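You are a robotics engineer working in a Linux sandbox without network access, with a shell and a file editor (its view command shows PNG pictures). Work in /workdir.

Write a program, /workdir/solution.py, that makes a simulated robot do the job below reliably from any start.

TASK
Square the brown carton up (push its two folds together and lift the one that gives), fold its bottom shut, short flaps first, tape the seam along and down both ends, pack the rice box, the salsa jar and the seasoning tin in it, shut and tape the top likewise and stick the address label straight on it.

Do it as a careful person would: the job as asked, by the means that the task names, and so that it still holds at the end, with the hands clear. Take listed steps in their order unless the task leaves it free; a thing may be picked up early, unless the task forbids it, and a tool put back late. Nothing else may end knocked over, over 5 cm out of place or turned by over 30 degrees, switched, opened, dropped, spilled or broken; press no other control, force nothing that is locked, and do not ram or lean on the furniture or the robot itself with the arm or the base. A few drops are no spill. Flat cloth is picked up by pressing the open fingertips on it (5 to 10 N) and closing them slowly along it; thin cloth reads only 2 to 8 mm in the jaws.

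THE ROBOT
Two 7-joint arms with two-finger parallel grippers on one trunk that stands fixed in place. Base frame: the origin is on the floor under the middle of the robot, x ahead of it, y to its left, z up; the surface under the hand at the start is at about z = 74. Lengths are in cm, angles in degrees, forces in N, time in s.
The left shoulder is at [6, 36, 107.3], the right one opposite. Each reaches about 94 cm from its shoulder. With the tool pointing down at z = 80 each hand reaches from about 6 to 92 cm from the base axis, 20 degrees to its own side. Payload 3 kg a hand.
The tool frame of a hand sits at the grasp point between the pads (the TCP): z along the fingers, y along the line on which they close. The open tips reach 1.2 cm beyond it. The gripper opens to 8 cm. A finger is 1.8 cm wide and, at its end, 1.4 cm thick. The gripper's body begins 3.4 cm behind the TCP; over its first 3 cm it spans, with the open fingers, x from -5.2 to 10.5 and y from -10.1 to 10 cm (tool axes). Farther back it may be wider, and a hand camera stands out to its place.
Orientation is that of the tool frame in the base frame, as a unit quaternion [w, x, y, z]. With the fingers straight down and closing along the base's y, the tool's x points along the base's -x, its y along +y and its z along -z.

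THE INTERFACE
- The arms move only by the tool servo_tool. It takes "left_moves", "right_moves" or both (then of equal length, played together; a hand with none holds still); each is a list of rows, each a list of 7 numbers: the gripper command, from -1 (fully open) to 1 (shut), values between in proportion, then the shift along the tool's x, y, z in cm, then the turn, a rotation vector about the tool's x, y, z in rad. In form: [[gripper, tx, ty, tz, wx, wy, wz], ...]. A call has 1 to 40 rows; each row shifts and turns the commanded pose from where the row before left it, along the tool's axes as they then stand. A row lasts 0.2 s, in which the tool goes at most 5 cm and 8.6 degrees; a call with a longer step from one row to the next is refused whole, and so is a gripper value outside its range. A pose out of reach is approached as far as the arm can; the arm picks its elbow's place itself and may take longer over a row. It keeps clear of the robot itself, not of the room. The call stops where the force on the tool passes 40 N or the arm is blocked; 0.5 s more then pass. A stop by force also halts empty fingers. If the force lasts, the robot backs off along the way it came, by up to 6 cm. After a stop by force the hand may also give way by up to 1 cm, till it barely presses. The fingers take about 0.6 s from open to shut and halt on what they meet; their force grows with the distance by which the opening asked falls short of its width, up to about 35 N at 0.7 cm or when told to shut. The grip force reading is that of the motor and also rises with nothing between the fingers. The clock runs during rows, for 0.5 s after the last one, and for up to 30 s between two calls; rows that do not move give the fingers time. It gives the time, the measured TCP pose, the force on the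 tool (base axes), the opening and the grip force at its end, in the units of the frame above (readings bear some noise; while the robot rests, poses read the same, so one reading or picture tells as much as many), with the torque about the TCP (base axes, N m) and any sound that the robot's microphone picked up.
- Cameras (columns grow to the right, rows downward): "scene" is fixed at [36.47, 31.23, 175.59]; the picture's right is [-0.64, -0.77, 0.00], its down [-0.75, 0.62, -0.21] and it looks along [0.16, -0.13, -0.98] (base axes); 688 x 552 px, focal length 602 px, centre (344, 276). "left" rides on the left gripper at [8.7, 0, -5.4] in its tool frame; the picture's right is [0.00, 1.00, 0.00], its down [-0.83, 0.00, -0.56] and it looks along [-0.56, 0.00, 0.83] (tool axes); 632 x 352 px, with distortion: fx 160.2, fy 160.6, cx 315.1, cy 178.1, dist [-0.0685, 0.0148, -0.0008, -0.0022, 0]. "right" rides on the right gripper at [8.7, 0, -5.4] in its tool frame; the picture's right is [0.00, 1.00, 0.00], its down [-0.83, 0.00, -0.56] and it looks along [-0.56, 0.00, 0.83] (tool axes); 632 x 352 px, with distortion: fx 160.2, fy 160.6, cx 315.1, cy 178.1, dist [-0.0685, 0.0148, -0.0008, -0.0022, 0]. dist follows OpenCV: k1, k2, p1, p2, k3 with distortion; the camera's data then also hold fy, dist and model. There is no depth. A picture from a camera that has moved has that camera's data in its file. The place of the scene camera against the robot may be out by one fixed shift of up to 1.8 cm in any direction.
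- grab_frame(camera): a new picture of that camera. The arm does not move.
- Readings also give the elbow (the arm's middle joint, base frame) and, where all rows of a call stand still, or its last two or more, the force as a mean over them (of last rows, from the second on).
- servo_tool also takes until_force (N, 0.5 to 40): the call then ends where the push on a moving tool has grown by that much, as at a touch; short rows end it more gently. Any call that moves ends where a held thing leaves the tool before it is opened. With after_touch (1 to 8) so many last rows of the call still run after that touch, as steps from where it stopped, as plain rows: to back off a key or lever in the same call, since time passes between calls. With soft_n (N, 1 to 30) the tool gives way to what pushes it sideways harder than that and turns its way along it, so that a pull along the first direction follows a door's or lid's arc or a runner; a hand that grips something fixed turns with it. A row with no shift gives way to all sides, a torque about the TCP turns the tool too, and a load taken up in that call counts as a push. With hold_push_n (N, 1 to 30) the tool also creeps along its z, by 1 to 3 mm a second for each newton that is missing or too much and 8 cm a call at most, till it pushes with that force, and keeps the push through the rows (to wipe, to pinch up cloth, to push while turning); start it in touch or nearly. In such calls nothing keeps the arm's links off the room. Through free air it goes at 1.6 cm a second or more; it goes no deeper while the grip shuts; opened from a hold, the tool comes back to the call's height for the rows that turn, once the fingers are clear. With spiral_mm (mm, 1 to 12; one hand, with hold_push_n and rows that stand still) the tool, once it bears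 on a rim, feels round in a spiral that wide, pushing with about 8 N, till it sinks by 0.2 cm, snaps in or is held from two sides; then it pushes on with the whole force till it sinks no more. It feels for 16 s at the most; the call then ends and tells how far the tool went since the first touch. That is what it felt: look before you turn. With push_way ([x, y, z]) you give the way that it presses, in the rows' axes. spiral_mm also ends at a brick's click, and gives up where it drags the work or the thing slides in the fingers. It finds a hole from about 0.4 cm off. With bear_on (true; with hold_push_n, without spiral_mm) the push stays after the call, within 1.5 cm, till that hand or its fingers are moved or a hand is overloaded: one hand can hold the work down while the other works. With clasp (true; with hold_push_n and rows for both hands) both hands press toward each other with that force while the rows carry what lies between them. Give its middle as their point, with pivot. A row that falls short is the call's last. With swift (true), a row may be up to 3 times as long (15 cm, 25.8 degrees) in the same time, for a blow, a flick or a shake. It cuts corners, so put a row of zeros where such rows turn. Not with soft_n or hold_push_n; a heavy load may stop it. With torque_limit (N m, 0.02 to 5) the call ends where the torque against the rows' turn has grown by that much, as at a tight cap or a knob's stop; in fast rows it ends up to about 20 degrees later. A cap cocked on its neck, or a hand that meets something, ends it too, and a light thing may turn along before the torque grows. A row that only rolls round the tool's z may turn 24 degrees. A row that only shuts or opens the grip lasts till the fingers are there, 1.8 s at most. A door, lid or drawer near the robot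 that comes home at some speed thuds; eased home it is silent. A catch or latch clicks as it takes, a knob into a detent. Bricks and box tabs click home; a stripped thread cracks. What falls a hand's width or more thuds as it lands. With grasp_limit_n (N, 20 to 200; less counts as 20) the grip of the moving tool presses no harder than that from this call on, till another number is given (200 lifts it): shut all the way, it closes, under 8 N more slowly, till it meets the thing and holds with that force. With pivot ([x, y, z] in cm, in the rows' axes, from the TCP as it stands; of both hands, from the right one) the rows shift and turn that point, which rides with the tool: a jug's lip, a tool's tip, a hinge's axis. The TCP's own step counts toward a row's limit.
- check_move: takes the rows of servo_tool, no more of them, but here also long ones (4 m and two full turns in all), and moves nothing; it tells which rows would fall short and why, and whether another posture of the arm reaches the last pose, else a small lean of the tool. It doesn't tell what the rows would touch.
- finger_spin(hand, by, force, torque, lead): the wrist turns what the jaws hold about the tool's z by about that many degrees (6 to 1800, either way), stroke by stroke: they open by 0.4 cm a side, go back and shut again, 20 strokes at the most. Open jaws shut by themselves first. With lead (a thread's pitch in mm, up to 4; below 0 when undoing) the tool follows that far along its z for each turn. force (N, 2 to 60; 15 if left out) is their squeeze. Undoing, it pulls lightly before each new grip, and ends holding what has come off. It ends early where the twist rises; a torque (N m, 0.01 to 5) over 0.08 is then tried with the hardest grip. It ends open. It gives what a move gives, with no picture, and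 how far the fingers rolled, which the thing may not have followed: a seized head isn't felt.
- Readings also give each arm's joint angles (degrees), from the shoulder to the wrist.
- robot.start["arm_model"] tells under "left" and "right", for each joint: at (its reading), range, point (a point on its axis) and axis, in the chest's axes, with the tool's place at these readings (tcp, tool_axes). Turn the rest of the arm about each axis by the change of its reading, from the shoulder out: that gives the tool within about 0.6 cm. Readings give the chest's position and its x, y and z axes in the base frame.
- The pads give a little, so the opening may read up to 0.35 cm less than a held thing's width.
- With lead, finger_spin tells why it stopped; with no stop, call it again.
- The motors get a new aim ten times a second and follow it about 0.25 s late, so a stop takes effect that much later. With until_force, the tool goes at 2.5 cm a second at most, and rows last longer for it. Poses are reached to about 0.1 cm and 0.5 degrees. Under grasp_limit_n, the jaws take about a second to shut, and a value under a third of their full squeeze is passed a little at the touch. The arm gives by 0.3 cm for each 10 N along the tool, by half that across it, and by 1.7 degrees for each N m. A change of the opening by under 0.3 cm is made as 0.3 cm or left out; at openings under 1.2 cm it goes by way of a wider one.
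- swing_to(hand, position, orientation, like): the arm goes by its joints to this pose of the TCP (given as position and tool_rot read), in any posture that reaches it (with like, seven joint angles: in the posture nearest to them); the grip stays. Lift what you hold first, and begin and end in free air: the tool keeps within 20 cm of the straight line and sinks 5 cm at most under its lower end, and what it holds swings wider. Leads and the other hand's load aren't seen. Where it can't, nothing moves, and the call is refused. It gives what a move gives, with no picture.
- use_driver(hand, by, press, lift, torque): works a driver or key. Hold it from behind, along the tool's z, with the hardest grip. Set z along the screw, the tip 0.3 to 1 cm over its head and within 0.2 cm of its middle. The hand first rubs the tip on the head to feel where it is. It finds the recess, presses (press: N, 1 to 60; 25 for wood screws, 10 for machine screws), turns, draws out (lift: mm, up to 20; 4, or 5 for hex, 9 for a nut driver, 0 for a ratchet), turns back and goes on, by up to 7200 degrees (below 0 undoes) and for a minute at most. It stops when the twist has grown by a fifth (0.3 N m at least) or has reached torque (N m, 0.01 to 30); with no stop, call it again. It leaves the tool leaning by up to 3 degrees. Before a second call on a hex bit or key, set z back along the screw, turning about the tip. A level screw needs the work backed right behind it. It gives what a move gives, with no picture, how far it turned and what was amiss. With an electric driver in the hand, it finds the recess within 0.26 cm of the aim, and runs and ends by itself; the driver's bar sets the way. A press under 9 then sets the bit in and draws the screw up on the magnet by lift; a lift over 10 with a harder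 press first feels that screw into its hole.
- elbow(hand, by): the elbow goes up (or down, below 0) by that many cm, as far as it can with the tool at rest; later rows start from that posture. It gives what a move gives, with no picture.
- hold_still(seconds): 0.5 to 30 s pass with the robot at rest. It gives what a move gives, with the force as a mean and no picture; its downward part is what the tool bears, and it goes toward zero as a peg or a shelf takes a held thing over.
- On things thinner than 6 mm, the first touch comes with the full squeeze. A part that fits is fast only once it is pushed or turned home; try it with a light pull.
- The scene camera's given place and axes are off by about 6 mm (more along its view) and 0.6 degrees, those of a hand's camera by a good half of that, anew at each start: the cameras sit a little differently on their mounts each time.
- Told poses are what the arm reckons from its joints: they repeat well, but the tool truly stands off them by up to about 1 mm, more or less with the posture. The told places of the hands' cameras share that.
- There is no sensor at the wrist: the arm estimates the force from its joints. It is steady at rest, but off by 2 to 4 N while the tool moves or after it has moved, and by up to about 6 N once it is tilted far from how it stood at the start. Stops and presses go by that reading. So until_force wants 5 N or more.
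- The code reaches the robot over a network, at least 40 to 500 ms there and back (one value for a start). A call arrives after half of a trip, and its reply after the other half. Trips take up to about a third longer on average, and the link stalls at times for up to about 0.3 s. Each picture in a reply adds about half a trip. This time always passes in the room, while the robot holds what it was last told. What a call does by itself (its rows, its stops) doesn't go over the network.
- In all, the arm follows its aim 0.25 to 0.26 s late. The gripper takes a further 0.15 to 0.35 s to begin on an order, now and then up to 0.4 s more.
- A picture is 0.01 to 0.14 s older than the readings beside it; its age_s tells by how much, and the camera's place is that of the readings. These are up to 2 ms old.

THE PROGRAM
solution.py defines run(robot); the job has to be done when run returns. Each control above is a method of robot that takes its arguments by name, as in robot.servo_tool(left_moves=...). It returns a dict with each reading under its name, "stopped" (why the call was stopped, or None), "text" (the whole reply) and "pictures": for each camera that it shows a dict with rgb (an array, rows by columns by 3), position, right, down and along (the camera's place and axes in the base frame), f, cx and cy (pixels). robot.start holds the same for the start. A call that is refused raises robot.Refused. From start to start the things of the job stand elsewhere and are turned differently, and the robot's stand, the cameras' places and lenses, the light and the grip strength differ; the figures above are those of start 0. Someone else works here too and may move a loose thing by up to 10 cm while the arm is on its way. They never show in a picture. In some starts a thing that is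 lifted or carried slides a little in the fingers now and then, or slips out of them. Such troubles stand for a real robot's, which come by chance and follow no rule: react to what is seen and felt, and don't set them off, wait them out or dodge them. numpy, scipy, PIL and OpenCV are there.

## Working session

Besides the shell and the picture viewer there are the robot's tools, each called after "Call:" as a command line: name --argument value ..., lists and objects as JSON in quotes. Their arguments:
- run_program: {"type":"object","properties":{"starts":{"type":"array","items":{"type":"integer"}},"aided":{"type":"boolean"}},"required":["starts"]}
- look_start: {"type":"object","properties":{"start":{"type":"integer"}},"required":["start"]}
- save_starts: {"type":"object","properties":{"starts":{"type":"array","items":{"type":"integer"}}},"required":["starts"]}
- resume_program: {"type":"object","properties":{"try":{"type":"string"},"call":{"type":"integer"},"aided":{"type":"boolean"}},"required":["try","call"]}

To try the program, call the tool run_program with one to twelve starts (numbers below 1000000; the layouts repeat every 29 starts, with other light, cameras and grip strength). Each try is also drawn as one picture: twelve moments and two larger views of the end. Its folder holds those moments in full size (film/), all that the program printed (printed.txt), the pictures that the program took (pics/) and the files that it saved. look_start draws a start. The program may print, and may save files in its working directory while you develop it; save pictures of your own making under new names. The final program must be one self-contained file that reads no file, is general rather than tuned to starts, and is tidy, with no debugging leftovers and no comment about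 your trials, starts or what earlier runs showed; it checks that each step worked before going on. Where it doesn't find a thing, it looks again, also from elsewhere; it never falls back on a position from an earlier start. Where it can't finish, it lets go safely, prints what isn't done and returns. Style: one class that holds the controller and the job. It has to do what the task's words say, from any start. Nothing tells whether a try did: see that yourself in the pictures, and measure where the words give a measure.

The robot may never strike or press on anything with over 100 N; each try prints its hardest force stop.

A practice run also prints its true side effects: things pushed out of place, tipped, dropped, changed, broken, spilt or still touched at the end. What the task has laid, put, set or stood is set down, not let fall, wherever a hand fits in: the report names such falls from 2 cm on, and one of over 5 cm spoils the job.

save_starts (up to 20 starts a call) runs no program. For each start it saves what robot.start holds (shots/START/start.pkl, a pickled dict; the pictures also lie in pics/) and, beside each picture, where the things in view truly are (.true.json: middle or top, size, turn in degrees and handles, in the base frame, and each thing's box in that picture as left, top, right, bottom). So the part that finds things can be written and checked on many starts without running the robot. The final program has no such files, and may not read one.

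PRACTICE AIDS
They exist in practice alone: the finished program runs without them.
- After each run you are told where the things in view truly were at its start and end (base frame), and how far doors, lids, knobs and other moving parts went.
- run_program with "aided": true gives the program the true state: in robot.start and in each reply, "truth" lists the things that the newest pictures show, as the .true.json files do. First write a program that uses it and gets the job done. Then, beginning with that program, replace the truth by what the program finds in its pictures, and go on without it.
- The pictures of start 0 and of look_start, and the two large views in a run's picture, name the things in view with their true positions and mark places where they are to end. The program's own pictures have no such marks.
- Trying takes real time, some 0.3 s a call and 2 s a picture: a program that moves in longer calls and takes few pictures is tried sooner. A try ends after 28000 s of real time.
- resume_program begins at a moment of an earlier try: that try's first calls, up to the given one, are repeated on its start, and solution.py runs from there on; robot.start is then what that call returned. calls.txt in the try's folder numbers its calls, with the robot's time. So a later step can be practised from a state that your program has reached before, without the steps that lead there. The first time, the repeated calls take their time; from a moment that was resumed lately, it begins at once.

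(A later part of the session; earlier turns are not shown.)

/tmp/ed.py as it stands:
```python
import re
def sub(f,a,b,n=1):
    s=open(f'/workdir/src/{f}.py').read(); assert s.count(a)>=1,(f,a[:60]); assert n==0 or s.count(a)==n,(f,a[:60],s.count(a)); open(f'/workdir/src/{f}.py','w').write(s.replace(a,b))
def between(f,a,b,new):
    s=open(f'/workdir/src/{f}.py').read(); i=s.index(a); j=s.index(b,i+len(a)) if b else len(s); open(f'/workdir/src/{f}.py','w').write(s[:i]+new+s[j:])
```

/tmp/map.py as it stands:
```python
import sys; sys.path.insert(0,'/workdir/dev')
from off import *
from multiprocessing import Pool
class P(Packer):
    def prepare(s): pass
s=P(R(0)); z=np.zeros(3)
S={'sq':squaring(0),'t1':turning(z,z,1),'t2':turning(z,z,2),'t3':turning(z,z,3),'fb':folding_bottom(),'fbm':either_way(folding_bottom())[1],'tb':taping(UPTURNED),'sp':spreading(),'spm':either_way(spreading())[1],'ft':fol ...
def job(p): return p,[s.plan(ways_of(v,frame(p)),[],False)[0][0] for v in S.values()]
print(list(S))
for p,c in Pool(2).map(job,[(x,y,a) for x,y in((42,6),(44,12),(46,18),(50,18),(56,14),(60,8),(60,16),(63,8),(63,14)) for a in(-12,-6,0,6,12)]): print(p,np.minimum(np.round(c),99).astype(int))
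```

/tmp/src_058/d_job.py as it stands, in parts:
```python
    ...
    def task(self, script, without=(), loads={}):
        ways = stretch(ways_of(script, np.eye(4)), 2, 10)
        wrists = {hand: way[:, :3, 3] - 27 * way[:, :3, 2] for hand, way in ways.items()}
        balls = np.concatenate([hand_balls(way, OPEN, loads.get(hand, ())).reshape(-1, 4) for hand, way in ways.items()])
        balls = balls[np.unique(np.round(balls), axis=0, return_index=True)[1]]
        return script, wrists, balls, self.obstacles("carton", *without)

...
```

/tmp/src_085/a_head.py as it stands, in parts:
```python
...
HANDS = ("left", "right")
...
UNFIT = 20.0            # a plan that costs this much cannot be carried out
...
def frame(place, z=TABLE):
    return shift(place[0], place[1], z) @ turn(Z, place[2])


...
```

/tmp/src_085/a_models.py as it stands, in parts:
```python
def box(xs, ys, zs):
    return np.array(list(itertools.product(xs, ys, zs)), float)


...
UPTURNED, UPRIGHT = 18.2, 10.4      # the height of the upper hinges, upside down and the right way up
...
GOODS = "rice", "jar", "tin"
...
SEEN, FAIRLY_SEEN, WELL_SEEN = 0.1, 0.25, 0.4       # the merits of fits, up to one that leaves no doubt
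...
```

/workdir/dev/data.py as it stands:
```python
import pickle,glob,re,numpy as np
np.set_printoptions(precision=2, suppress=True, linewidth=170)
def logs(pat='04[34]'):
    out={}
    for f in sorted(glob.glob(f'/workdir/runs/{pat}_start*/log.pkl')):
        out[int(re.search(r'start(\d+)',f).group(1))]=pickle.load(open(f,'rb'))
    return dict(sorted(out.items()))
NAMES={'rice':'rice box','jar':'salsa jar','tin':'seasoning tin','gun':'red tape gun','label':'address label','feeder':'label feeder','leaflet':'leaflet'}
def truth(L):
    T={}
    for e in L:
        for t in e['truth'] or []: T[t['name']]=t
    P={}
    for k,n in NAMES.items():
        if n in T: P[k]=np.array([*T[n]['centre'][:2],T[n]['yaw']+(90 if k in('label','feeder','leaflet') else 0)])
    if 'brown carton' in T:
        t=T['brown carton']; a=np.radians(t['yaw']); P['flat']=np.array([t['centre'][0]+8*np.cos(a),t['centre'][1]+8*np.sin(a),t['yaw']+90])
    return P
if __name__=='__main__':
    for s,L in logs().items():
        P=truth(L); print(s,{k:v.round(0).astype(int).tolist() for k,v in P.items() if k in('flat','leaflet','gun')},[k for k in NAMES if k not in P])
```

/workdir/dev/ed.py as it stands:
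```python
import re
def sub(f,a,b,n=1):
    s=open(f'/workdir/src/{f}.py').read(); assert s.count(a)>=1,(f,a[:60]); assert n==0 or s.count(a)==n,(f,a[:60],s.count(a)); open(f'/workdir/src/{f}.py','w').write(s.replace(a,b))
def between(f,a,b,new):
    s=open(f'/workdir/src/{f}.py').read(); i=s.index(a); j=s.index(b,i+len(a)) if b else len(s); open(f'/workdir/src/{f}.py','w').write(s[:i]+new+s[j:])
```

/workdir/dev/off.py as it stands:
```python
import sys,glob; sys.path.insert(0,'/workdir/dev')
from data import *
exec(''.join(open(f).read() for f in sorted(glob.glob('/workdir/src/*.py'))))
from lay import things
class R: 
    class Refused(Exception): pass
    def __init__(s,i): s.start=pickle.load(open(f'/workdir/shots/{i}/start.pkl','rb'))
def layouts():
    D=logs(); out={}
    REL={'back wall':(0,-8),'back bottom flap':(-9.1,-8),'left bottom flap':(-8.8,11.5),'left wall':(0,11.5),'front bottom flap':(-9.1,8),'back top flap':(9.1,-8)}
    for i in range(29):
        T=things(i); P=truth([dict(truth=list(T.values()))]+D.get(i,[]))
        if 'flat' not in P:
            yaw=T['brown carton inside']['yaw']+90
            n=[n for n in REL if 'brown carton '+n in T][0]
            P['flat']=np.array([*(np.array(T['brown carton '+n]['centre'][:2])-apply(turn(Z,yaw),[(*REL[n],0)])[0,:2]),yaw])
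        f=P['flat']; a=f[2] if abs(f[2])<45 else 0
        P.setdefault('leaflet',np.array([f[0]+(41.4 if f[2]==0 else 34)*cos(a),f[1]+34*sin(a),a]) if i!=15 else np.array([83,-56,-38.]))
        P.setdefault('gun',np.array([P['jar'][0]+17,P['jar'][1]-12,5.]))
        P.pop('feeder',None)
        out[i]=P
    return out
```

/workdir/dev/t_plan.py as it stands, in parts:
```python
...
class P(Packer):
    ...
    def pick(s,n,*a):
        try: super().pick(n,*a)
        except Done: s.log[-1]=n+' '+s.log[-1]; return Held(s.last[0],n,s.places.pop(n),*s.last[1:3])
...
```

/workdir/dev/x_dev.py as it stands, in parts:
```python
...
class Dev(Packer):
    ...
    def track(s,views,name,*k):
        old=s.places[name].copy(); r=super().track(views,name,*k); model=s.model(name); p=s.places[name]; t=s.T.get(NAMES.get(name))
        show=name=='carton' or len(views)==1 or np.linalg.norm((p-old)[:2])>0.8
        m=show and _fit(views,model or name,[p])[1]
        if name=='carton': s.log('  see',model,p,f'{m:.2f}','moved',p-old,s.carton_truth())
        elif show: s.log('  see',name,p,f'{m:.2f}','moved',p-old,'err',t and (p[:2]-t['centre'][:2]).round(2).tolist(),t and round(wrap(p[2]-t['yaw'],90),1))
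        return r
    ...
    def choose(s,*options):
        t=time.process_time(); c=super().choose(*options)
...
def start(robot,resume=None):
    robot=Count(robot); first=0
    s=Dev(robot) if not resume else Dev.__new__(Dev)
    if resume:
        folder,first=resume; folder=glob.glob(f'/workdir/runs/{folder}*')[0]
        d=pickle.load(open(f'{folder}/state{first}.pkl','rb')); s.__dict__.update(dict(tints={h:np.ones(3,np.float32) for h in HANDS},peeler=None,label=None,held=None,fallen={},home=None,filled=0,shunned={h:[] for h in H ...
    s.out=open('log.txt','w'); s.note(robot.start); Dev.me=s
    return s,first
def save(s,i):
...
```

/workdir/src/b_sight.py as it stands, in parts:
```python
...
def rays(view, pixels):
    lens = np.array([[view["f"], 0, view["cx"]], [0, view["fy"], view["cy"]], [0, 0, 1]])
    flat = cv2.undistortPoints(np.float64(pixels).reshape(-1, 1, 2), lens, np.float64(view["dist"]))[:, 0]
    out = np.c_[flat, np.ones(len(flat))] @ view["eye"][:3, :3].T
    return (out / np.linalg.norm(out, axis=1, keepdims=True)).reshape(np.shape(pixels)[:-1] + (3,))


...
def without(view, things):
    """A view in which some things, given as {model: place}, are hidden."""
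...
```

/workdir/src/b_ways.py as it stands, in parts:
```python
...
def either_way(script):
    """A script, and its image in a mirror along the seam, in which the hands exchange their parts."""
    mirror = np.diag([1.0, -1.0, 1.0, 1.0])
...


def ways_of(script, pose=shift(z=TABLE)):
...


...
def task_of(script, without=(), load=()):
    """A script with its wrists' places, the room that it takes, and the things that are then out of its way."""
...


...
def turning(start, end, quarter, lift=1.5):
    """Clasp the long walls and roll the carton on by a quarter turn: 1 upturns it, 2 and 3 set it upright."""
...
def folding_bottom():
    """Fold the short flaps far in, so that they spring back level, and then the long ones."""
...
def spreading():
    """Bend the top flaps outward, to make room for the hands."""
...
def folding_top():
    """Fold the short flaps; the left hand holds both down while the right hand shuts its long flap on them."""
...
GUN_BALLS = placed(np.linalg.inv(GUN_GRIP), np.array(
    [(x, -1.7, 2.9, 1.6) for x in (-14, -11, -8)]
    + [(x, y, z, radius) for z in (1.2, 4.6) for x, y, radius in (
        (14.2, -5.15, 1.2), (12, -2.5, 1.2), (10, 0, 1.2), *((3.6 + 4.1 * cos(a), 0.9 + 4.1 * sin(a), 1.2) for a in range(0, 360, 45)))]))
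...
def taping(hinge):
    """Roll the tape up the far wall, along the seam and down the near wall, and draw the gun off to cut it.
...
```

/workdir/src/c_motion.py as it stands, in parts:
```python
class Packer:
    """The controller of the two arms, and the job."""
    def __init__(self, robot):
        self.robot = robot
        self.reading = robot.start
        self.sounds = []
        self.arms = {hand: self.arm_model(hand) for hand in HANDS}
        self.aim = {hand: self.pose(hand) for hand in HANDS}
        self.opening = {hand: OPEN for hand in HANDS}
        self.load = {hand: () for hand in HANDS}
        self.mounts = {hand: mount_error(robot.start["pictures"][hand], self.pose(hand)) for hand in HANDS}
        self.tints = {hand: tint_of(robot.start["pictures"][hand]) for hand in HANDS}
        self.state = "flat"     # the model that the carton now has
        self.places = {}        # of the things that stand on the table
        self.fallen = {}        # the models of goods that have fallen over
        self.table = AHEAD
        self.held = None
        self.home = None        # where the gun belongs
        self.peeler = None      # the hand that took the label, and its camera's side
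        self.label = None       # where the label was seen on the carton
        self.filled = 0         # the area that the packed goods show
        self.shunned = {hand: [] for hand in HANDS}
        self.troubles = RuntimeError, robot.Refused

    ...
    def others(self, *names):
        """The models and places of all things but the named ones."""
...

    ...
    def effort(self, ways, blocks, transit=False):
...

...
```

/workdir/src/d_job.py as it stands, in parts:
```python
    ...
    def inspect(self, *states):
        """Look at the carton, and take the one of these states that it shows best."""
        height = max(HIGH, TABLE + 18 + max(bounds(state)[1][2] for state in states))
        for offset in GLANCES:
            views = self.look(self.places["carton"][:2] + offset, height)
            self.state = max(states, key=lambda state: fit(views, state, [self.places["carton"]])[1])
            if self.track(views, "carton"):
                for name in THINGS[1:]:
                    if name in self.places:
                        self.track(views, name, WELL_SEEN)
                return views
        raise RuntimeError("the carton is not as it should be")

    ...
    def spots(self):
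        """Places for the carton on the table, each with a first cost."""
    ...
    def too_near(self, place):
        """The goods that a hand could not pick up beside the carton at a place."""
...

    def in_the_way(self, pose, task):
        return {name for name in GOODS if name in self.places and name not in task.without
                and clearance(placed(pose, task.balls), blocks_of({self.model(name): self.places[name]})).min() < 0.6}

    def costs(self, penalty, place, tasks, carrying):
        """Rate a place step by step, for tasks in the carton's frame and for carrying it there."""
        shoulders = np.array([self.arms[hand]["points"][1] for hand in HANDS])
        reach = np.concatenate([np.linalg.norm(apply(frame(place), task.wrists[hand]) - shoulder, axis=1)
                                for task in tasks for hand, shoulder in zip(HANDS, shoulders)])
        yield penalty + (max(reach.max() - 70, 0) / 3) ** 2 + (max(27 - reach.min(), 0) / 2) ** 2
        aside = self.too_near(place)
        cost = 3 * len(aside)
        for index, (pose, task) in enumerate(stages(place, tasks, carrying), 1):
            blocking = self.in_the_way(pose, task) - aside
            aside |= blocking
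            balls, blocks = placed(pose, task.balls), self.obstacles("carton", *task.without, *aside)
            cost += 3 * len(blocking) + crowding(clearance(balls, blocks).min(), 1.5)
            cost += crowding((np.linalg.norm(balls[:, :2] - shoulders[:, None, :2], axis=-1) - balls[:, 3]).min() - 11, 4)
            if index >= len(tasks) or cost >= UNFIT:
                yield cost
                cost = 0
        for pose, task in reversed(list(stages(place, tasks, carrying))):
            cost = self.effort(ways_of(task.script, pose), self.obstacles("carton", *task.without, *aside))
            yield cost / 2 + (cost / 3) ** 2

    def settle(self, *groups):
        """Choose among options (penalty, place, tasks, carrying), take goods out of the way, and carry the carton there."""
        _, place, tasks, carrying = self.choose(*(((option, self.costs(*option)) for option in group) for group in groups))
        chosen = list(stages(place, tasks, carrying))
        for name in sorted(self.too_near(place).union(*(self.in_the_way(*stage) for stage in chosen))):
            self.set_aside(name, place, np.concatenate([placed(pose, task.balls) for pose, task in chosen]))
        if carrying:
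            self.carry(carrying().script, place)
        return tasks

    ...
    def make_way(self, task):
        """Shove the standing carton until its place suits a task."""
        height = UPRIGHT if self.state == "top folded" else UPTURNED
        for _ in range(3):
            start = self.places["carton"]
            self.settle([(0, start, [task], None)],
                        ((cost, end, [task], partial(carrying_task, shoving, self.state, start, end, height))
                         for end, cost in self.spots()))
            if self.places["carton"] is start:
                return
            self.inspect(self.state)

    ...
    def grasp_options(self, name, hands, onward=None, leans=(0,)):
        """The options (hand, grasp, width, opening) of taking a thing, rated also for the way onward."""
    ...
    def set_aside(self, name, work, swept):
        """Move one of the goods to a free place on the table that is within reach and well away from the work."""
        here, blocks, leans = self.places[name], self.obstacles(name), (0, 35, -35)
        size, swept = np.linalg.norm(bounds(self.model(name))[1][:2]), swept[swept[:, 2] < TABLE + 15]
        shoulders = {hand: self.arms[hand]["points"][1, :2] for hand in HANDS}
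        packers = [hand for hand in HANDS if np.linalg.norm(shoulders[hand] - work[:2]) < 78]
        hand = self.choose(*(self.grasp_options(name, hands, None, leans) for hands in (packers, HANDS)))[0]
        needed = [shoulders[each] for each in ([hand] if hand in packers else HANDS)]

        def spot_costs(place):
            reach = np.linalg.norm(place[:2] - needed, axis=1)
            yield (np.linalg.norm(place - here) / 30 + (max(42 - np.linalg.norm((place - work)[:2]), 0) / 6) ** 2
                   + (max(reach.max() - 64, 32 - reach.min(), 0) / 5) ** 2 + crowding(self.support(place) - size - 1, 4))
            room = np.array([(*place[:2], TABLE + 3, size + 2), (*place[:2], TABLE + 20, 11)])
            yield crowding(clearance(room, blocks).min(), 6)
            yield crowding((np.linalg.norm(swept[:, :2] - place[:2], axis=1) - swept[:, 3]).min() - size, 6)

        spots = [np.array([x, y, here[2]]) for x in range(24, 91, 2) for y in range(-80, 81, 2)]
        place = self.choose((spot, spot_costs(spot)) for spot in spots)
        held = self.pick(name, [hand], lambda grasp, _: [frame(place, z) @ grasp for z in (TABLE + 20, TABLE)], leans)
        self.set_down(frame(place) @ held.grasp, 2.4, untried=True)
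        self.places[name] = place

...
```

```bash
cd /workdir; W=330 dev/lg 088_start73 0 5 | grep -v ' mv \| swing ' | head -48; for r in 084_start43 085_start44 084_start44; do echo $r; grep -h "STEP [124678] \|STEP 13 \|chose \[np\|chose \[[0-9]" runs/$r/log.txt | sed 's/np.float64//g; s/array//g; s/  */ /g' | cut -c1-120; done; cat dev/map.py
```

```text
[0 t0] STEP 0 find the things
[9 t7] see flat [62.1 -29.5 154.8] 0.89 moved [0. 0.1 -0.3] 
[13 t10] {'carton': ([62.1, -29.5, -25.2]), 'leaflet': ([91.9, -54.7, -30.1]), 'gun': ([38.9, -63.8, -11.8]), 'label': ([89.3, -13.6, -7.8]), 'rice': ([83.4, 5.4, 29.2]), 'jar': ([33.8, -43.5, 0.]), 'tin': ([83.6, -29.1, 79.8])} [[-0.71, 0.7, 48.47], [-0.7, -0.71, -41.07], [0.71, -0.7, -88.28], [0.7, 0.71, -67.86]]
[13 t10] STEP 1 square the carton up
[13 t10] chose [(3.2651066644244486), ([58., -28., -12.]), (180, 0, 0)] 9s
[21 t45] see flat [62.3 -30. -23.9] 0.58 moved [0.2 -0.5 1.3] [65.9, -22.1, 74.2] yaw -116.0 tilt 0 baW178 leW2
[31 t61] see flat [57.7 -27.9 -11.6] 0.86 moved [-0.3 0.1 0.4] [59.8, -19.8, 74.2] yaw -102.0 tilt 0 baW178 leW2
[31 t61] see tin [83.8 -28. 161.7] 0.46 moved [0.2 1.2 81.9] err [-0.97, 1.34] -38.3
[40 t78] see flat [57.9 -27.4 -12.3] 0.30 moved [0.2 0.5 -0.8] [59.8, -19.8, 74.2] yaw -102.0 tilt 0 baW178 leW2 riW2
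[45 t102] mv
[54 t122] see tall [58.2 -27.2 -11.7] 0.84 moved [0.5 0.8 -0.2] [60.0, -19.0, 85.9] yaw 78.0 tilt 90 baW90 leW90 riW90
[54 t122] merits tall=0.84 flat=0.26
[54 t122] STEP 2 stand it on its top
[54 t122] chose [(5.593381181834858), ([60., -24., 12.]), (1,)] 6s
[54 t122] TROUBLE RuntimeError('there is no room for it within reach') ['upturn', 'roll', 'settle', 'set_aside', 'choose', 'choose']
 l [45.8 2.8 115.7] F[0.6 -2.8 -0.9] q[-5 -3 42 107 6 84 23.] | r [50.8 -46.9 115.6] F[1.4 -1.6 1.1] q[-140 18 132 117 -12 86 10.] gap 29.5 15 10
[62 t141] see tall [58.1 -27.3 -11.7] 0.86 moved [-0.1 -0.1 0.] [60.0, -19.0, 85.9] yaw 78.0 tilt 90 baW90 leW90 riW90
[62 t141] see tin [90.7 -31.3 197.9] 0.41 moved [6.8 -3.3 36.1] err [5.87, -1.96] -2.1
[62 t141] merits tube=0.66 tall=0.86
[62 t141] NOT DONE
[62 t141] chose [(5.600596926823592), ([60., -24., 12.]), (1,)] 5s
[78 t180] see tube [60. -24. 12.2] 0.82 moved [0. 0. 0.2] [58.8, -15.9, 87.1] yaw -168.0 tilt 90 baW91 leW89 riW89
[78 t180] see tin [84. -29.6 112.5] 0.52 moved [-6.7 1.7 -85.4] err [-0.78, -0.29] 2.5
[78 t180] merits tube=0.82 tall=0.68
[78 t180] STEP 3 fold its bottom
[87 t206] >> stopped in row 12 (left hand): the force on the tool passed its limit at 43 N (the readings are from after the
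[94 t219] see bottom folded [59.5 -24.2 12.2] 0.86 moved [-0.6 -0.2 0.] [58.1, -16.0, 87.1] yaw -168.0 tilt 90 baB47 baW90 frB46 frT1 leB87 leW90 riB87 riW90
[94 t219] merits bottom folded=0.86 tube=0.51
[94 t219] STEP 4 tape its bottom
[94 t219] chose [0, ([59.5, -24.2, 12.2]), None] 0s
[94 t219] TROUBLE RuntimeError('there is no room for it within reach') ['tape', 'make_way', 'settle', 'set_aside', 'choose', 'choose']
 l [46.2 6.2 118.2] F[-0.5 -2 0.3] q[11 -6 22 107 6 88 22.] | r [53.8 -43 118.1] F[1.2 -0.9 0.6] q[-102 33 111 108 -26 95 26.] gap 30.0 15 27
[102 t233] see bottom folded [59.5 -24.2 12.2] 0.86 moved [0. 0. 0.] [58.1, -16.0, 87.1] yaw -168.0 tilt 90 baB47 baW90 frB46 frT1 leB87 leW90 riB87 riW90
[102 t233] see tin [82.7 -30.3 137.1] 0.42 moved [-1.3 -0.6 24.2] err [-2.13, -0.97] 27.1
[102 t233] merits bottom taped=0.77 bottom folded=0.86
[102 t233] tape? [-10.5 18.3] False
[102 t233] NOT DONE
[102 t233] chose [0, ([59.5, -24.2, 12.2]), None] 0s
[102 t233] TROUBLE RuntimeError('there is no room for it within reach') ['tape', 'make_way', 'settle', 'set_aside', 'choose', 'choose']
 l [47.5 5.2 115.8] F[-0.6 -0.9 -0.7] q[63 -2 -27 107 3 85 24.] | r [53.2 -43.3 115.8] F[-1.6 0.3 0.5] q[-134 14 130 114 -9 86 11.] gap 28.7 15 27
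[111 t246] see bottom folded [59.5 -24.2 12.2] 0.87 moved [0. 0. 0.] [58.1, -16.0, 87.1] yaw -168.0 tilt 90 baB47 baW90 frB46 frT1 leB87 leW90 riB87 riW90
[111 t246] see tin [81.5 -30.8 137.9] 0.48 moved [-1.1 -0.5 0.8] err [-3.28, -1.51] 27.9
[111 t246] merits bottom taped=0.78 bottom folded=0.87
[111 t246] tape? [-10.5 18.3] False
[111 t246] NOT DONE
[111 t246] chose [0, ([59.5, -24.2, 12.2]), None] 0s
[111 t246] TROUBLE RuntimeError('there is no room for it within reach') ['tape', 'make_way', 'settle', 'set_aside', 'choose', 'choose']
 l [47.4 5.2 115.8] F[0.8 -0.7 1] q[96 -5 -59 107 0 84 27.] | r [53.2 -43.4 115.8] F[1 -0.2 1.8] q[-78 -19 61 113 15 87 -11.] gap 24.0 10 8
084_start43
[13 t21] STEP 1 square the carton up
[13 t21] chose [1.0, ([44.6, 9.6, -5.5]), None] 1s
[36 t78] STEP 2 stand it on its top
[36 t78] chose [(0.8616238491768999), ([50., 18., 12.]), (1,)] 54s
[36 t78] chose [46. 64. -0.7] 0s
[117 t244] STEP 4 tape its bottom
[117 t244] chose [0, ([50.1, 17.8, 11.3]), None] 0s
[203 t395] STEP 6 turn it on its side
[203 t395] chose [(1.2511877140709617), ([48., 18., 18.]), (2,)] 7s
[224 t445] STEP 7 turn it upright
[224 t445] chose [(1.1442277366566322), ([48., 18., 18.]), (3,)] 5s
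[239 t482] STEP 8 spread its top flaps
[356 t681] STEP 13 tape its top
[356 t681] chose [0, ([47.7, 17.2, 22.6]), None] 0s
085_start44
[13 t13] STEP 1 square the carton up
[13 t13] chose [(3.8415896029517844), ([ 58., -26., -12.]), (180, -7, 0)] 9s
[89 t201] STEP 2 stand it on its top
[89 t201] chose [(5.956673325555247), ([ 60., -22., 12.]), (1,)] 3s
[120 t278] STEP 4 tape its bottom
[120 t278] chose [0, ([ 59.4, -22.3, 12.5]), None] 0s
[201 t433] STEP 6 turn it on its side
[201 t433] chose [(3.5906862026565536), ([ 62., -22., 6.]), (2,)] 3s
[222 t484] STEP 7 turn it upright
[222 t484] chose [(3.428873049116869), ([ 62., -22., 6.]), (3,)] 2s
[239 t526] STEP 8 spread its top flaps
[378 t801] STEP 13 tape its top
[378 t801] chose [(4.714203128860705), ([ 60., -24., 12.]), (10.4,)] 1s
084_start44
[13 t28] STEP 1 square the carton up
[13 t28] chose [(1.8773540153357586), ([ 56., -22., -12.]), (180, 0, 0)] 16s
[84 t206] STEP 2 stand it on its top
[84 t206] chose [(3.150357132904917), ([ 60., -18., 12.]), (1,)] 4s
[116 t286] STEP 4 tape its bottom
[116 t286] chose [0, ([ 59.5, -17.9, 12.4]), None] 0s
[199 t449] STEP 6 turn it on its side
[199 t449] chose [(2.663001223788472), ([ 58., -16., 12.]), (2,)] 4s
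[219 t497] STEP 7 turn it upright
[219 t497] chose [(2.576820833333333), ([ 58., -16., 12.]), (3,)] 4s
[237 t543] STEP 8 spread its top flaps
import sys; sys.path.insert(0,'/workdir/dev')
from off import *
LAY=layouts(); S=2.9; tiles=[]
ids=[int(a) for a in sys.argv[1:]] or range(29)
COL=dict(rice=(0,200,230),jar=(0,0,255),tin=(0,160,0),gun=(255,0,255),label=(60,60,60),leaflet=(255,0,0),flat=(30,90,160))
for i in ids:
    im=np.full((int(85*S),int(125*S),3),255,np.uint8)
    P=lambda p:np.stack([(72-p[...,1])*S,(108-p[...,0])*S],-1).astype(np.int32)
    for x in(30,50,70,90): cv2.line(im,tuple(P(np.array([x,75.]))),tuple(P(np.array([x,-65.]))),(225,225,225))
    for y in(-36,0,36): cv2.line(im,tuple(P(np.array([15.,y]))),tuple(P(np.array([110.,y]))),(225,225,225))
    for n,p in LAY[i].items():
        for _,q in MODELS[n]:
            cv2.polylines(im,[cv2.convexHull(P(apply(frame(p),q)))],True,COL[n],2 if n in('flat',)+GOODS else 1)
    f=LAY[i]['flat']; cv2.circle(im,tuple(P(apply(frame(f),[(-11,0,0)])[0])),3,(0,0,0),-1)
    cv2.putText(im,f'{i} {f.round(0).astype(int)}',(3,14),0,0.45,(0,0,0),1); cv2.rectangle(im,(0,0),(im.shape[1]-1,im.shape[0]-1),(0,0,0)); tiles.append(im)
while len(tiles)%5: tiles.append(tiles[0]*0)
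cv2.imwrite('/tmp/lay.png',np.vstack([np.hstack(tiles[r:r+5]) for r in range(0,len(tiles),5)]))
```

```bash
cd /workdir; cat dev/t_enter.py | head -40; cat dev/off.py; cat dev/t_plan.py; W=250 dev/lg 088_start73 3 4 | head -20
```

```text
from off import *
def packer(run,step,ql=None,qr=None):
    s=Packer.__new__(Packer); s.__dict__.update(pickle.load(open(f'/workdir/runs/{run}/state{step}.pkl','rb'))); s.reading=dict(s.reading)
    for h,q in zip(HANDS,(ql,qr)):
        if q is not None:
            s.reading[h+'_joint angles']=q; T=s.aim[h]=s.forward(h,np.array([q],float))[0][0]
            s.reading[h+'_position']=T[:3,3]; s.reading[h+'_tool_rot']=np.roll(Rotation.from_matrix(T[:3,:3]).as_quat(),1)
    return s
if __name__=='__main__':
  for run,ql,qr in (('077_start11',[-137,62,144,146,-32,91,24],[16,-23,-2,139,-2,49,4]),('077_start8',[-136,63,143,145,-33,92,24],[35,-23,-8,139,-11,50,26]),('077_start8',[-109,84,137,142,-47,112,44],[92,-44,-55,136,-48,66,52]),('077_start2',None,None)):
    s=packer(run,4,ql,qr); s.load['right']=GUN_BALLS; s.places.pop('gun')
    ways=ways_of(sum(taping(UPTURNED),[]),frame(s.places['carton'])); B=s.obstacles('carton')
    W=stretch({h:[s.gate(h,w[0]),*w] for h,w in ways.items()},6,14)
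    for h in HANDS:
        t=time.time()
        for tr in (False,True): print(run,h,tr,[(round(c,1),k[0].round().astype(int).tolist()) for c,k,st in s.postures(h,W[h],B,tr)[:2]],round(time.time()-t,1))
    print([round(c,1) for c,_ in itertools.islice(s.plans(ways,B),5)],round(s.effort(ways,B),1))
import sys,glob; sys.path.insert(0,'/workdir/dev')
from data import *
exec(''.join(open(f).read() for f in sorted(glob.glob('/workdir/src/*.py'))))
from lay import things
class R: 
    class Refused(Exception): pass
    def __init__(s,i): s.start=pickle.load(open(f'/workdir/shots/{i}/start.pkl','rb'))
def layouts():
    D=logs(); out={}
    REL={'back wall':(0,-8),'back bottom flap':(-9.1,-8),'left bottom flap':(-8.8,11.5),'left wall':(0,11.5),'front bottom flap':(-9.1,8),'back top flap':(9.1,-8)}
    for i in range(29):
        T=things(i); P=truth([dict(truth=list(T.values()))]+D.get(i,[]))
        if 'flat' not in P:
            yaw=T['brown carton inside']['yaw']+90
            n=[n for n in REL if 'brown carton '+n in T][0]
            P['flat']=np.array([*(np.array(T['brown carton '+n]['centre'][:2])-apply(turn(Z,yaw),[(*REL[n],0)])[0,:2]),yaw])
        f=P['flat']; a=f[2] if abs(f[2])<45 else 0
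        P.setdefault('leaflet',np.array([f[0]+(41.4 if f[2]==0 else 34)*cos(a),f[1]+34*sin(a),a]) if i!=15 else np.array([83,-56,-38.]))
        P.setdefault('gun',np.array([P['jar'][0]+17,P['jar'][1]-12,5.]))
        P.pop('feeder',None)
        out[i]=P
    return out
import sys,time; sys.path.insert(0,'/workdir/dev')
from off import *
from multiprocessing import Pool
LAY=layouts()
EDGE={0:28.5,1:28.5,2:48,3:53.2,4:33.5,5:38.5,6:38.7,7:48,8:28.5,9:28.7,10:28.2,12:38.4,13:38.3,14:23.3,28:33.5,11:33.5,16:28.5,17:28.5,18:43.5,19:38.5,20:38.5,21:33.5,22:38.5,23:43.5,24:28.5,25:38.5,26:38.5,27:48}
class Done(Exception): pass
def txt(x):
    return str(x.round(0).astype(int)) if isinstance(x,np.ndarray) and x.ndim==1 else '' if isinstance(x,(np.ndarray,list)) or x is None else f'{x:.1f}' if isinstance(x,float) else str(x.args[4:]) if isinstance(x,partial) else str(x)
class P(Packer):
    def __init__(s,i):
        super().__init__(R(i)); s.log=[]; s.places={('carton' if k=='flat' else k):v.copy() for k,v in LAY[i].items()}
        s.table=np.array([(-1,0,EDGE[i]),(0,1,-70),(0,-1,-44),(1,0,-EDGE[i]-50)]) if i!=15 else np.array([(cos(a),sin(a),-d) for a,d in((137,-47.6),(227,41.9),(47,75),(-43,98))])
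    def carry(s,script,end): s.places['carton']=np.array(end)
    def inspect(s,*a): pass
    def perform(s,*a): pass
    def set_down(s,*a): pass
    def pick(s,n,*a):
        try: super().pick(n,*a)
        except Done: s.log[-1]=n+' '+s.log[-1]; return Held(s.last[0],n,s.places.pop(n),*s.last[1:3])
    def park(s,*a): raise Done
    def choose(s,*o):
        t=time.time()
        try: c=s.last=super().choose(*o)
        except RuntimeError: s.log.append(f'NONE {time.time()-t:.0f}s'); raise
        x=' '.join(txt(x) for x in c[1:]) if isinstance(c,tuple) else '->'+txt(c)
        if isinstance(c,tuple) and len(c)==4 and not isinstance(c[0],str): x+=' ('+' '.join(f'{v:.0f}' for v in s.costs(*c))+')'
        elif isinstance(c,tuple): x=c[0][0]+(f'{c[3]-c[2]:.1f}' if c[3]-c[2]<2 else '')+('L' if c[1][2,2]>-.9 else '')
        s.log.append(x+(f' {time.time()-t:.0f}s' if time.time()-t>3 else '')); return c
def job(i):
    s=P(i)
    for st,f in(('flat',s.square),('tall',s.upturn),('bottom taped',s.turn_over),('on its side',s.turn_over)):
        s.state=st
        try: f()
        except RuntimeError: break
    else:
      s.state='spread'
      for n in GOODS:
        try: s.pack(n)
        except (Done,RuntimeError): del s.places[n]
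    return i,LAY[i]['flat'].round(0).astype(int),re.sub(' +',' ',' | '.join(s.log))
if __name__=='__main__':
    for r in Pool(2).imap(job,[int(a) for a in sys.argv[1:]] or range(29)): print(*r,flush=True)
[78 t180] STEP 3 fold its bottom
[79 t186] swing right [-55. 64. 99. 99. -64. 75. -67.] off 1.0
[82 t193] mv l [42.1 -28.7 100.] F[0. -0.4 1.4] w7.99 r [77.3 -19.6 101.6] F[1.2 -1.8 -0.2] w7.99
[83 t195] mv l [47.6 -27.5 93.4] F[4.2 -0.9 7.] w7.99 r [72.6 -20.5 93.3] F[-1.7 0.1 7.3] w7.99
[84 t197] mv l [46.5 -27.7 89.7] F[5.6 0.5 4.1] w7.99 r [73.8 -20.2 89.8] F[-1.7 -1.9 3.1] w7.99
[85 t200] mv l [43.6 -28.4 103.] F[0.9 -2. 1.1] w7.99 r [76. -19.8 104.3] F[1.8 -1.4 -0.2] w7.99
[86 t203] mv l [57.7 -13.2 97.5] F[1.3 -0.6 0.8] w7.99 r [62.3 -34.8 97.5] F[0.8 -1.7 1.3] w7.99
[87 t206] >> stopped in row 12 (left hand): the force on the tool passed its limit at 43 N (the readings are from after the
[88 t211] mv l [59.2 -19.4 93.8] F[-1.1 6.2 15.3] w7.99 r [61.1 -28.6 93.8] F[1.6 -8.4 18.6] w7.99
[89 t214] mv l [56.2 -6.9 104.8] F[2.1 -0.3 0.4] w7.99 r [63.7 -41. 104.8] F[1.3 0. 0.6] w7.99
[94 t219] see bottom folded [59.5 -24.2 12.2] 0.86 moved [-0.6 -0.2 0.] [58.1, -16.0, 87.1] yaw -168.0 tilt 90 baB47 baW90 frB46 frT1 leB87 leW90 riB87 riW90
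[94 t219] merits bottom folded=0.86 tube=0.51
[94 t219] STEP 4 tape its bottom
```

```bash
cd /workdir; for r in runs/088_* runs/086_start3[13-7]; do echo -n "${r#runs/} "; dev/lg ${r#runs/} 3 4 | grep ' mv ' | tail -2 | head -1; done
cat > dev/t_map.py <<'E'
from off import *
from multiprocessing import Pool
s=Packer(R(0)); s.places={}
Z3=np.zeros(3)
TASKS={'tapeB':[sum(taping(UPTURNED),[])],'tapeT':[sum(taping(UPRIGHT),[])],'foldB':either_way(folding_bottom()),'foldT':either_way(folding_top()),'spread':either_way(spreading()),
 'turn1':[turning(Z3,Z3,1)],'turn2':[turning(Z3,Z3,2)],'turn3':[turning(Z3,Z3,3)]}
XS,YS,AS=range(44,69,4),range(-30,31,10),range(-36,37,12)
def job(p): return [min(s.effort(ways_of(sc,frame(p)),[]) for sc in TASKS[k]) for k in sys.argv[1:]]
if __name__=='__main__':
    t=time.time(); P=box(XS,YS,AS); E=np.array(Pool(2).map(job,P,4)).reshape(len(XS),len(YS),len(AS),-1); print(time.time()-t)
    for k,name in enumerate(sys.argv[1:]):
        np.save(f'/tmp/map_{name}.npy',E[...,k]); print(name,'  yaw',*AS,'; blocks y',*YS)
        for i,x in enumerate(XS): print(x,' | '.join(''.join('.' if e>=20 else '+' if e>=9.5 else str(int(round(e))) for e in E[i,j,:,k]) for j in range(len(YS))))
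E
sed -i 's/^import sys,glob;/import sys,glob,time;/' dev/off.py; dev/py dev/t_map.py tapeB tapeT
```

```text
088_start58 [61 t170] mv l [47.8 24.8 93.8] F[-2.2 9.8 17.1] w8.0 r [49.9 15.3 93.8] F[1.5 -8.2 16.6] w8.0
088_start59 [99 t262] mv l [56.1 18.9 93.8] F[0. 11.7 18.4] w7.98 r [57.2 9.6 93.8] F[-2. -10.6 14.2] w7.98
088_start61 [62 t149] mv l [62.4 18.8 93.9] F[0.5 8.4 18.5] w8.01 r [62.3 9. 93.8] F[-2.1 -7.9 16.] w8.01
088_start67 [86 t212] mv l [47.5 24.8 93.8] F[-3.5 7.7 17.2] w7.99 r [49.5 15.5 93.8] F[0.8 -11.4 18.3] w7.99
088_start70 088_start72 [84 t204] mv l [49.9 12.4 93.9] F[0.7 8. 21.1] w7.98 r [46.9 3.2 93.8] F[-6.2 -8.3 19.1] w8.0
088_start73 [88 t211] mv l [59.2 -19.4 93.8] F[-1.1 6.2 15.3] w7.99 r [61.1 -28.6 93.8] F[1.6 -8.4 18.6] w7.99
088_start74 [80 t203] mv l [54.1 20.7 93.8] F[-1.4 7.5 20.1] w8.01 r [55.3 11.2 93.8] F[-0.4 -10.3 16.2] w8.01
088_start75 [84 t187] mv l [54.2 20.6 93.8] F[-2.1 10.5 19.8] w7.97 r [55.4 11.2 93.8] F[1.3 -9. 14.] w8.01
088_start76 [98 t216] mv l [56. 18.5 93.8] F[-2.9 9.8 17.7] w8.01 r [57.2 8.9 93.9] F[-3.8 -9.3 17.1] w7.98
088_start77 [78 t201] mv l [54.1 20.5 93.8] F[-1.9 11.2 18.9] w7.99 r [55.2 10.8 93.8] F[-2.5 -11.9 18.5] w7.99
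088_start78 [87 t203] mv l [54. 20.9 93.8] F[-1.5 7.9 17.9] w7.98 r [54.9 11.4 93.8] F[-1. -9.1 14.] w8.0
086_start31 [82 t180] mv l [60. 14.5 93.8] F[-0.8 9.7 17.3] w7.98 r [61.2 4.9 93.8] F[-1.5 -10.2 17.3] w8.01
086_start33 [109 t255] mv l [55.9 18.5 93.8] F[-4.3 11. 18.8] w8.0 r [57.2 9.1 93.8] F[-1.9 -9.8 14.1] w8.0
086_start34 [82 t194] mv l [54.1 20.3 93.8] F[-4. 6.2 19.1] w7.97 r [55.1 10.7 93.9] F[-0.5 -10.5 24.6] w8.0
086_start35 [96 t226] mv l [56.2 18.7 93.8] F[-2.2 11.7 16.6] w7.98 r [57.4 9.1 93.8] F[-2.4 -9.5 15.] w8.0
086_start36 [60 t152] mv l [60.6 16.6 93.8] F[-2. 8.7 15.4] w8.0 r [60.6 6.9 93.8] F[1.1 -10.4 15.] w8.0
086_start37 [81 t205] mv l [53.9 18.9 93.8] F[-1.5 9. 18.1] w8.0 r [55. 9.3 93.8] F[1. -10. 16.9] w8.0
97.01405787467957
tapeB   yaw -36 -24 -12 0 12 24 36 ; blocks y -30 -20 -10 0 10 20 30
44 .....5. | ......4 | ......3 | 35..... | 65..6.. | .....25 | .......
48 ....33. | .....33 | ......1 | 47....2 | 66..222 | 88..51. | .......
52 ...+1.. | .....11 | 6.....1 | 3.....1 | 97..112 | 78..2.. | .8.....
56 ....1.. | .....14 | 9....22 | 6..3224 | 6+.+12. | 78..3.. | +7.....
60 ....... | ....21. | ..4..1. | +..122. | 6..31.. | 9+..... | ++.....
64 ....... | ....1+. | ..211.. | ...01.. | ...1... | ....... | .......
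68 ....... | ....... | ...1... | ..51... | ....... | ....... | .......
tapeT   yaw -36 -24 -12 0 12 24 36 ; blocks y -30 -20 -10 0 10 20 30
44 ....53. | ......2 | ......2 | +...... | +...86. | ....... | .......
48 ....22. | .....21 | ......1 | +.....2 | +...222 | ++..52. | .+.....
52 ....13. | .....11 | .....31 | ...7531 | +..+212 | +...2.. | .+.....
56 ....1.. | ....311 | .....11 | ...3222 | +..613. | +...4.. | ++.....
60 ....... | ....11. | ..6.217 | ...112. | +..21.. | +..7... | ++.....
64 ....... | ...515. | ..211.. | ..612.. | ...1... | +...... | .......
68 ....... | ....... | ...1... | ..22... | ....... | ....... | .......
```

```bash
cd /workdir; dev/py dev/t_map.py turn1 turn2 turn3 foldB foldT spread
```

```text
328.37974977493286
turn1   yaw -36 -24 -12 0 12 24 36 ; blocks y -30 -20 -10 0 10 20 30
44 2000+.. | .1006.. | ..000+. | .30003. | .+000.. | ..6001. | ..+0002
48 .0009.. | .1003.. | .1000+. | +10001+ | .+0001. | ..3001. | ..9000.
52 .1005.. | .0001+. | 100006. | +00000+ | .600001 | .+10008 | ..5001.
56 ..001.. | .0001+. | .00004. | +00000+ | .40000. | .+1000. | ..200..
60 ..200.. | ..000+. | .10002. | .00000. | .20001. | .+000.. | ..002..
64 ...12.. | ..100.. | ..000.. | ..000.. | ..000.. | ..001.. | ..21...
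68 ....... | ...03.. | ..101.. | ..100.. | ..101.. | ..30... | .......
turn2   yaw -36 -24 -12 0 12 24 36 ; blocks y -30 -20 -10 0 10 20 30
44 .200+.. | ..009.. | ..201.. | .61016. | ..102.. | ..900.. | ..+002.
48 .410+.. | .3006.. | +.100+. | .30003. | .+001.+ | ..6003. | ..+014.
52 ..108.. | .4103.. | +3100+. | .20001. | .+0013+ | ..3014. | ..801..
56 ..305.. | ..201+. | .41018. | .21112. | .81014. | .+102.. | ..503..
60 ...12.. | ..411+. | ..3118. | .52125. | .8112.. | .+114.. | ..21...
64 ...35.. | ...23.. | ..523.. | ..424.. | ..325.. | ..32... | ..53...
68 ...9... | ...5... | ...4... | ...4... | ...4... | ...5... | ...9...
turn3   yaw -36 -24 -12 0 12 24 36 ; blocks y -30 -20 -10 0 10 20 30
44 .102... | ..10+.. | ...03.. | ..415.. | ..30... | ..+01.. | ...201.
48 .100+.. | ..008.. | ..101.. | .51015. | ..101.. | ..800.. | ..+001.
52 .100+.. | .1005.. | .2000+. | .20002. | .+0002. | ..5001. | ..+001.
56 ..007.. | .1002.. | .1000+. | .10001. | .+0001. | ..2001. | ..700..
60 ..203.. | ..000+. | .10007. | .10001. | .70001. | .+000.. | ..402..
64 ...13.. | ..101.. | ..000.. | ..000.. | ..000.. | ..101.. | ..31...
68 ....... | ...03.. | ..101.. | ..101.. | ..101.. | ..30... | .......
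foldB   yaw -36 -24 -12 0 12 24 36 ; blocks y -30 -20 -10 0 10 20 30
44 3211242 | 2210012 | 2100012 | 2000002 | 2100012 | 2100122 | 2421123
48 10012.1 | 1100011 | 1000000 | 1000001 | 0000001 | 1100011 | 1.21001
52 10013.. | 0000110 | 0000000 | 0000000 | 0000000 | 0110000 | ..31001
56 .1014.. | 0000230 | 0000000 | 0000000 | 0000000 | 0320000 | ..4101.
60 ..12... | 30013.4 | 0000300 | 0000000 | 0030000 | 4.31003 | ...21..
64 ...4... | .101... | 3001..1 | 001.100 | 1..2003 | ...101. | ...4...
68 ....... | ..14... | .12.... | .4...4. | ....21. | ...41.. | .......
foldT   yaw -36 -24 -12 0 12 24 36 ; blocks y -30 -20 -10 0 10 20 30
44 ..212.. | ..31114 | 3330012 | 1111111 | 2100333 | 41113.. | ..212..
48 .10125. | 330012. | 3100013 | 2101012 | 3100013 | .210033 | .52101.
52 20012.. | 1000127 | 1000014 | 2100012 | 4100001 | 7210001 | ..21002
56 .1013.. | 1000145 | 0000022 | 0000000 | 2200000 | 5410001 | ..3101.
60 ..214.. | 10002.2 | 0000111 | 0000000 | 1110000 | 2.20001 | ..412..
64 ...4... | .1013.. | 1000310 | 0002000 | 0130001 | ..3101. | ...4...
68 ....... | ..114.. | .012..3 | 31...13 | 3..210. | ..411.. | .......
spread   yaw -36 -24 -12 0 12 24 36 ; blocks y -30 -20 -10 0 10 20 30
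44 321013. | 2220012 | 2110014 | 2100012 | 4100112 | 2100222 | .310123
48 1100144 | 1100014 | 0000022 | 1000001 | 2200000 | 4100011 | 4410011
52 10002.2 | 0000121 | 0000111 | 0001000 | 1110000 | 1210000 | 2.20001
56 .1012.. | 0000121 | 0001000 | 0001000 | 0001000 | 1210000 | ..2101.
60 ..114.. | 10002.1 | 0014200 | 0000000 | 0024100 | 1.20001 | ..411..
64 ...4... | .1014.. | 0001830 | 001.100 | 0381000 | ..4101. | ...4...
68 ....... | ..23... | 402.... | 02...20 | ....204 | ...32.. | .......
```

```bash
cd /workdir; cat > /tmp/e.py <<'E'
from ed import *
sub('d_job','''                        self.track(views, name, WELL_SEEN)''','''                        self.track([without(view, self.others(name)) for view in views], name, WELL_SEEN)''')
sub('d_job','''        return {name for name in GOODS if name in self.places and name not in task.without
''','''        return {name for name in GOODS if name in self.places and name not in (*task.without, *self.rooted)
''')
sub('d_job','''        yield penalty + (max(reach.max() - 70, 0) / 3) ** 2 + (max(27 - reach.min(), 0) / 2) ** 2
        aside = self.too_near(place)
        cost = 3 * len(aside)
''','''        if any("gun" in task.without for task in tasks):        # the arm tapes well only along a seam that points left
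            penalty += (max(10 - place[2], 0) / 8) ** 2 + UNFIT * (place[2] < -4)
        yield penalty + (max(reach.max() - 70, 0) / 3) ** 2 + (max(27 - reach.min(), 0) / 2) ** 2
        near = self.too_near(place)
        aside = near - self.rooted
        cost = 6 * len(near) - 3 * len(aside)
''')
sub('d_job','''sorted(self.too_near(place).union(*(self.in_the_way(*stage) for stage in chosen))):''','''sorted(self.too_near(place).union(*(self.in_the_way(*stage) for stage in chosen)) - self.rooted):''')
sub('d_job','''        hand = self.choose(*(self.grasp_options(name, hands, None, leans)''','''        self.rooted.add(name)       # unless a grasp and a place are found for it
        hand = self.choose(*(self.grasp_options(name, hands, None, leans)''')
sub('d_job','''        held = self.pick(name, [hand], lambda''','''        self.rooted.remove(name)
        held = self.pick(name, [hand], lambda''')
sub('d_job','''            self.settle([(0, start, [task], None)],
                        ((cost, end, [task], partial(carrying_task, shoving, self.state, start, end, height))
                         for end, cost in self.spots()))
''','''            shoves = [(3 + cost, end, [task], partial(carrying_task, shoving, self.state, start, end, height))
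                      for end, cost in self.spots()]
            self.settle([(0, start, [task], None), *shoves])
''')
sub('d_job','''        self.shunned = {hand: [] for hand in HANDS}
        for _ in range(6):''','''        self.shunned, self.rooted = {hand: [] for hand in HANDS}, set()
        for _ in range(6):''')
sub('c_motion','''        self.shunned = {hand: [] for hand in HANDS}
''','''        self.shunned = {hand: [] for hand in HANDS}     # postures in which a step went wrong
        self.rooted = set()     # goods that cannot be taken out of the way
''')
E
dev/py /tmp/e.py; sed -i "s/dict(tints=/dict(rooted=set(),tints=/" dev/x_dev.py
python - <<'E'
import re
p='/workdir/dev/t_plan.py'; s=open(p).read()
s=s.replace("""        try: f()
        except RuntimeError: break
""","""        s.rooted=set()
        for k in range(2):
          try: f(); break
          except RuntimeError: pass
        else: break
""").replace("(('flat',s.square),('tall',s.upturn),('bottom taped',s.turn_over),('on its side',s.turn_over))","(('flat',s.square),('tall',s.upturn),('bottom folded',lambda:s.make_way(task_of(sum(taping(UPTURNED),[]),['gun'],GUN_BALLS))),('bottom taped',s.turn_over),('on its side',s.turn_over))")
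open(p,'w').write(s)
E
(T=3000 dev/py dev/t_plan.py 14 15 3 9 0 1 2 4 5 6 7 8 10 11 12 13 16 17 18 19 20 21 22 23 24 25 26 27 28 > /tmp/plan.txt 2>&1 &) ; sleep 420; cat /tmp/plan.txt | cut -c1-420
```

```text
multiprocessing.pool.RemoteTraceback: 
"""
Traceback (most recent call last):
  File "/workdir/dev/t_plan.py", line 35, in job
    try: f(); break
         ~^^
  File "<string>", line 1467, in upturn
  File "<string>", line 1461, in roll
  File "<string>", line 1375, in settle
  File "<string>", line 1595, in set_aside
TypeError: P.set_down() got an unexpected keyword argument 'untried'
"""

The above exception was the direct cause of the following exception:

Traceback (most recent call last):
  File "/workdir/dev/t_plan.py", line 45, in <module>
    for r in Pool(2).imap(job,[int(a) for a in sys.argv[1:]] or range(29)): print(*r,flush=True)
             ~~~~~~~~~~~~^^^^^^^^^^^^^^^^^^^^^^^^^^^^^^^^^^^^^^^^^^^^^^^^^
TypeError: P.set_down() got an unexpected keyword argument 'untried'
```

```bash
cd /workdir; pgrep -af t_plan | head -3; sed -i 's/def set_down(s,\*a): pass/def set_down(s,*a,**k): pass/' dev/t_plan.py; grep -n "rooted" src/*.py | cut -c1-170; (T=3000 dev/py dev/t_plan.py 14 15 3 9 0 1 2 4 5 6 7 8 10 11 12 13 16 17 18 19 20 21 22 23 24 25 26 27 28 > /tmp/plan.txt 2>&1 &) ; sleep 100; cut -c1-420 /tmp/plan.txt
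```

```text
src/c_motion.py:25:        self.rooted = set()     # goods that cannot be taken out of the way
src/d_job.py:119:        return {name for name in GOODS if name in self.places and name not in (*task.without, *self.rooted)
src/d_job.py:131:        aside = near - self.rooted
src/d_job.py:150:        for name in sorted(self.too_near(place).union(*(self.in_the_way(*stage) for stage in chosen)) - self.rooted):
src/d_job.py:355:        self.rooted.add(name)       # unless a grasp and a place are found for it
src/d_job.py:369:        self.rooted.remove(name)
src/d_job.py:529:        self.shunned, self.rooted = {hand: [] for hand in HANDS}, set()
14 [45 10 -6] [45 10 -6] (1 2 0 0) | [50 18 12] (1,) (1 3 1 0 2 0 0) 9s | l | ->[66 62 -1] | rice l | [50 18 12] (0 0 2) | [48 18 18] (2,) (2 1 4 0 1 1 0 1) 13s | l | ->[ 30 62 170] | tin l | [48 18 18] (3,) (1 1 0 1 1 1 0 1) 8s | rice l | jar r | tin l
15 [ 62 -29 -26] [ 58 -26 -12] (180, 0, 0) (5 0 0 1 0 0) 8s | [ 58 -24 12] (1,) (7 3 0 1 1 2 1) 5s | [ 58 -24 12] (1 3 1) | [ 62 -20 6] (2,) (6 3 0 1 1 1 1 0) 6s | r | ->[ 40 -80 -70] | tin r | [ 62 -20 6] (3,) (6 0 0 0 1 1 1 0) 5s | rL | ->[ 58 -54 -152] | rice rL | rice r | jar r | tin r
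3 [72 16  0] [72 16 0] (9 0 1 2) | [62 14 0] (1,) (7 0 0 0 2 0 1) 4s | [62 14 0] (4 0 2) | [62 14 0] (2,) (6 0 0 1 1 0 0 0) 4s | [62 14 0] (3,) (6 0 0 0 1 0 0 0) 4s | rice l | jar r | tin l
9 [46 12 -6] [46 12 -6] (1 4 0 0) | l | ->[62 54 91] | tin l | [50 20 12] (1,) (1 0 0 0 3 0 0) 12s | [50 20 12] (0 0 3) | [50 18 12] (2,) (0 0 0 0 2 0 0 1) 6s | [50 18 12] (3,) (0 0 0 1 2 0 0 1) 7s | rice l | jar r | tin l
0 [46 16  0] [46 16 0] (1 0 0 0) | [50 20 12] (1,) (1 0 0 0 3 0 0) 14s | [50 20 12] (0 0 3) | [50 18 12] (2,) (0 0 0 0 2 0 0 1) 6s | [50 18 12] (3,) (0 0 0 1 2 0 0 1) 7s | rice l | jar r | tin l
```

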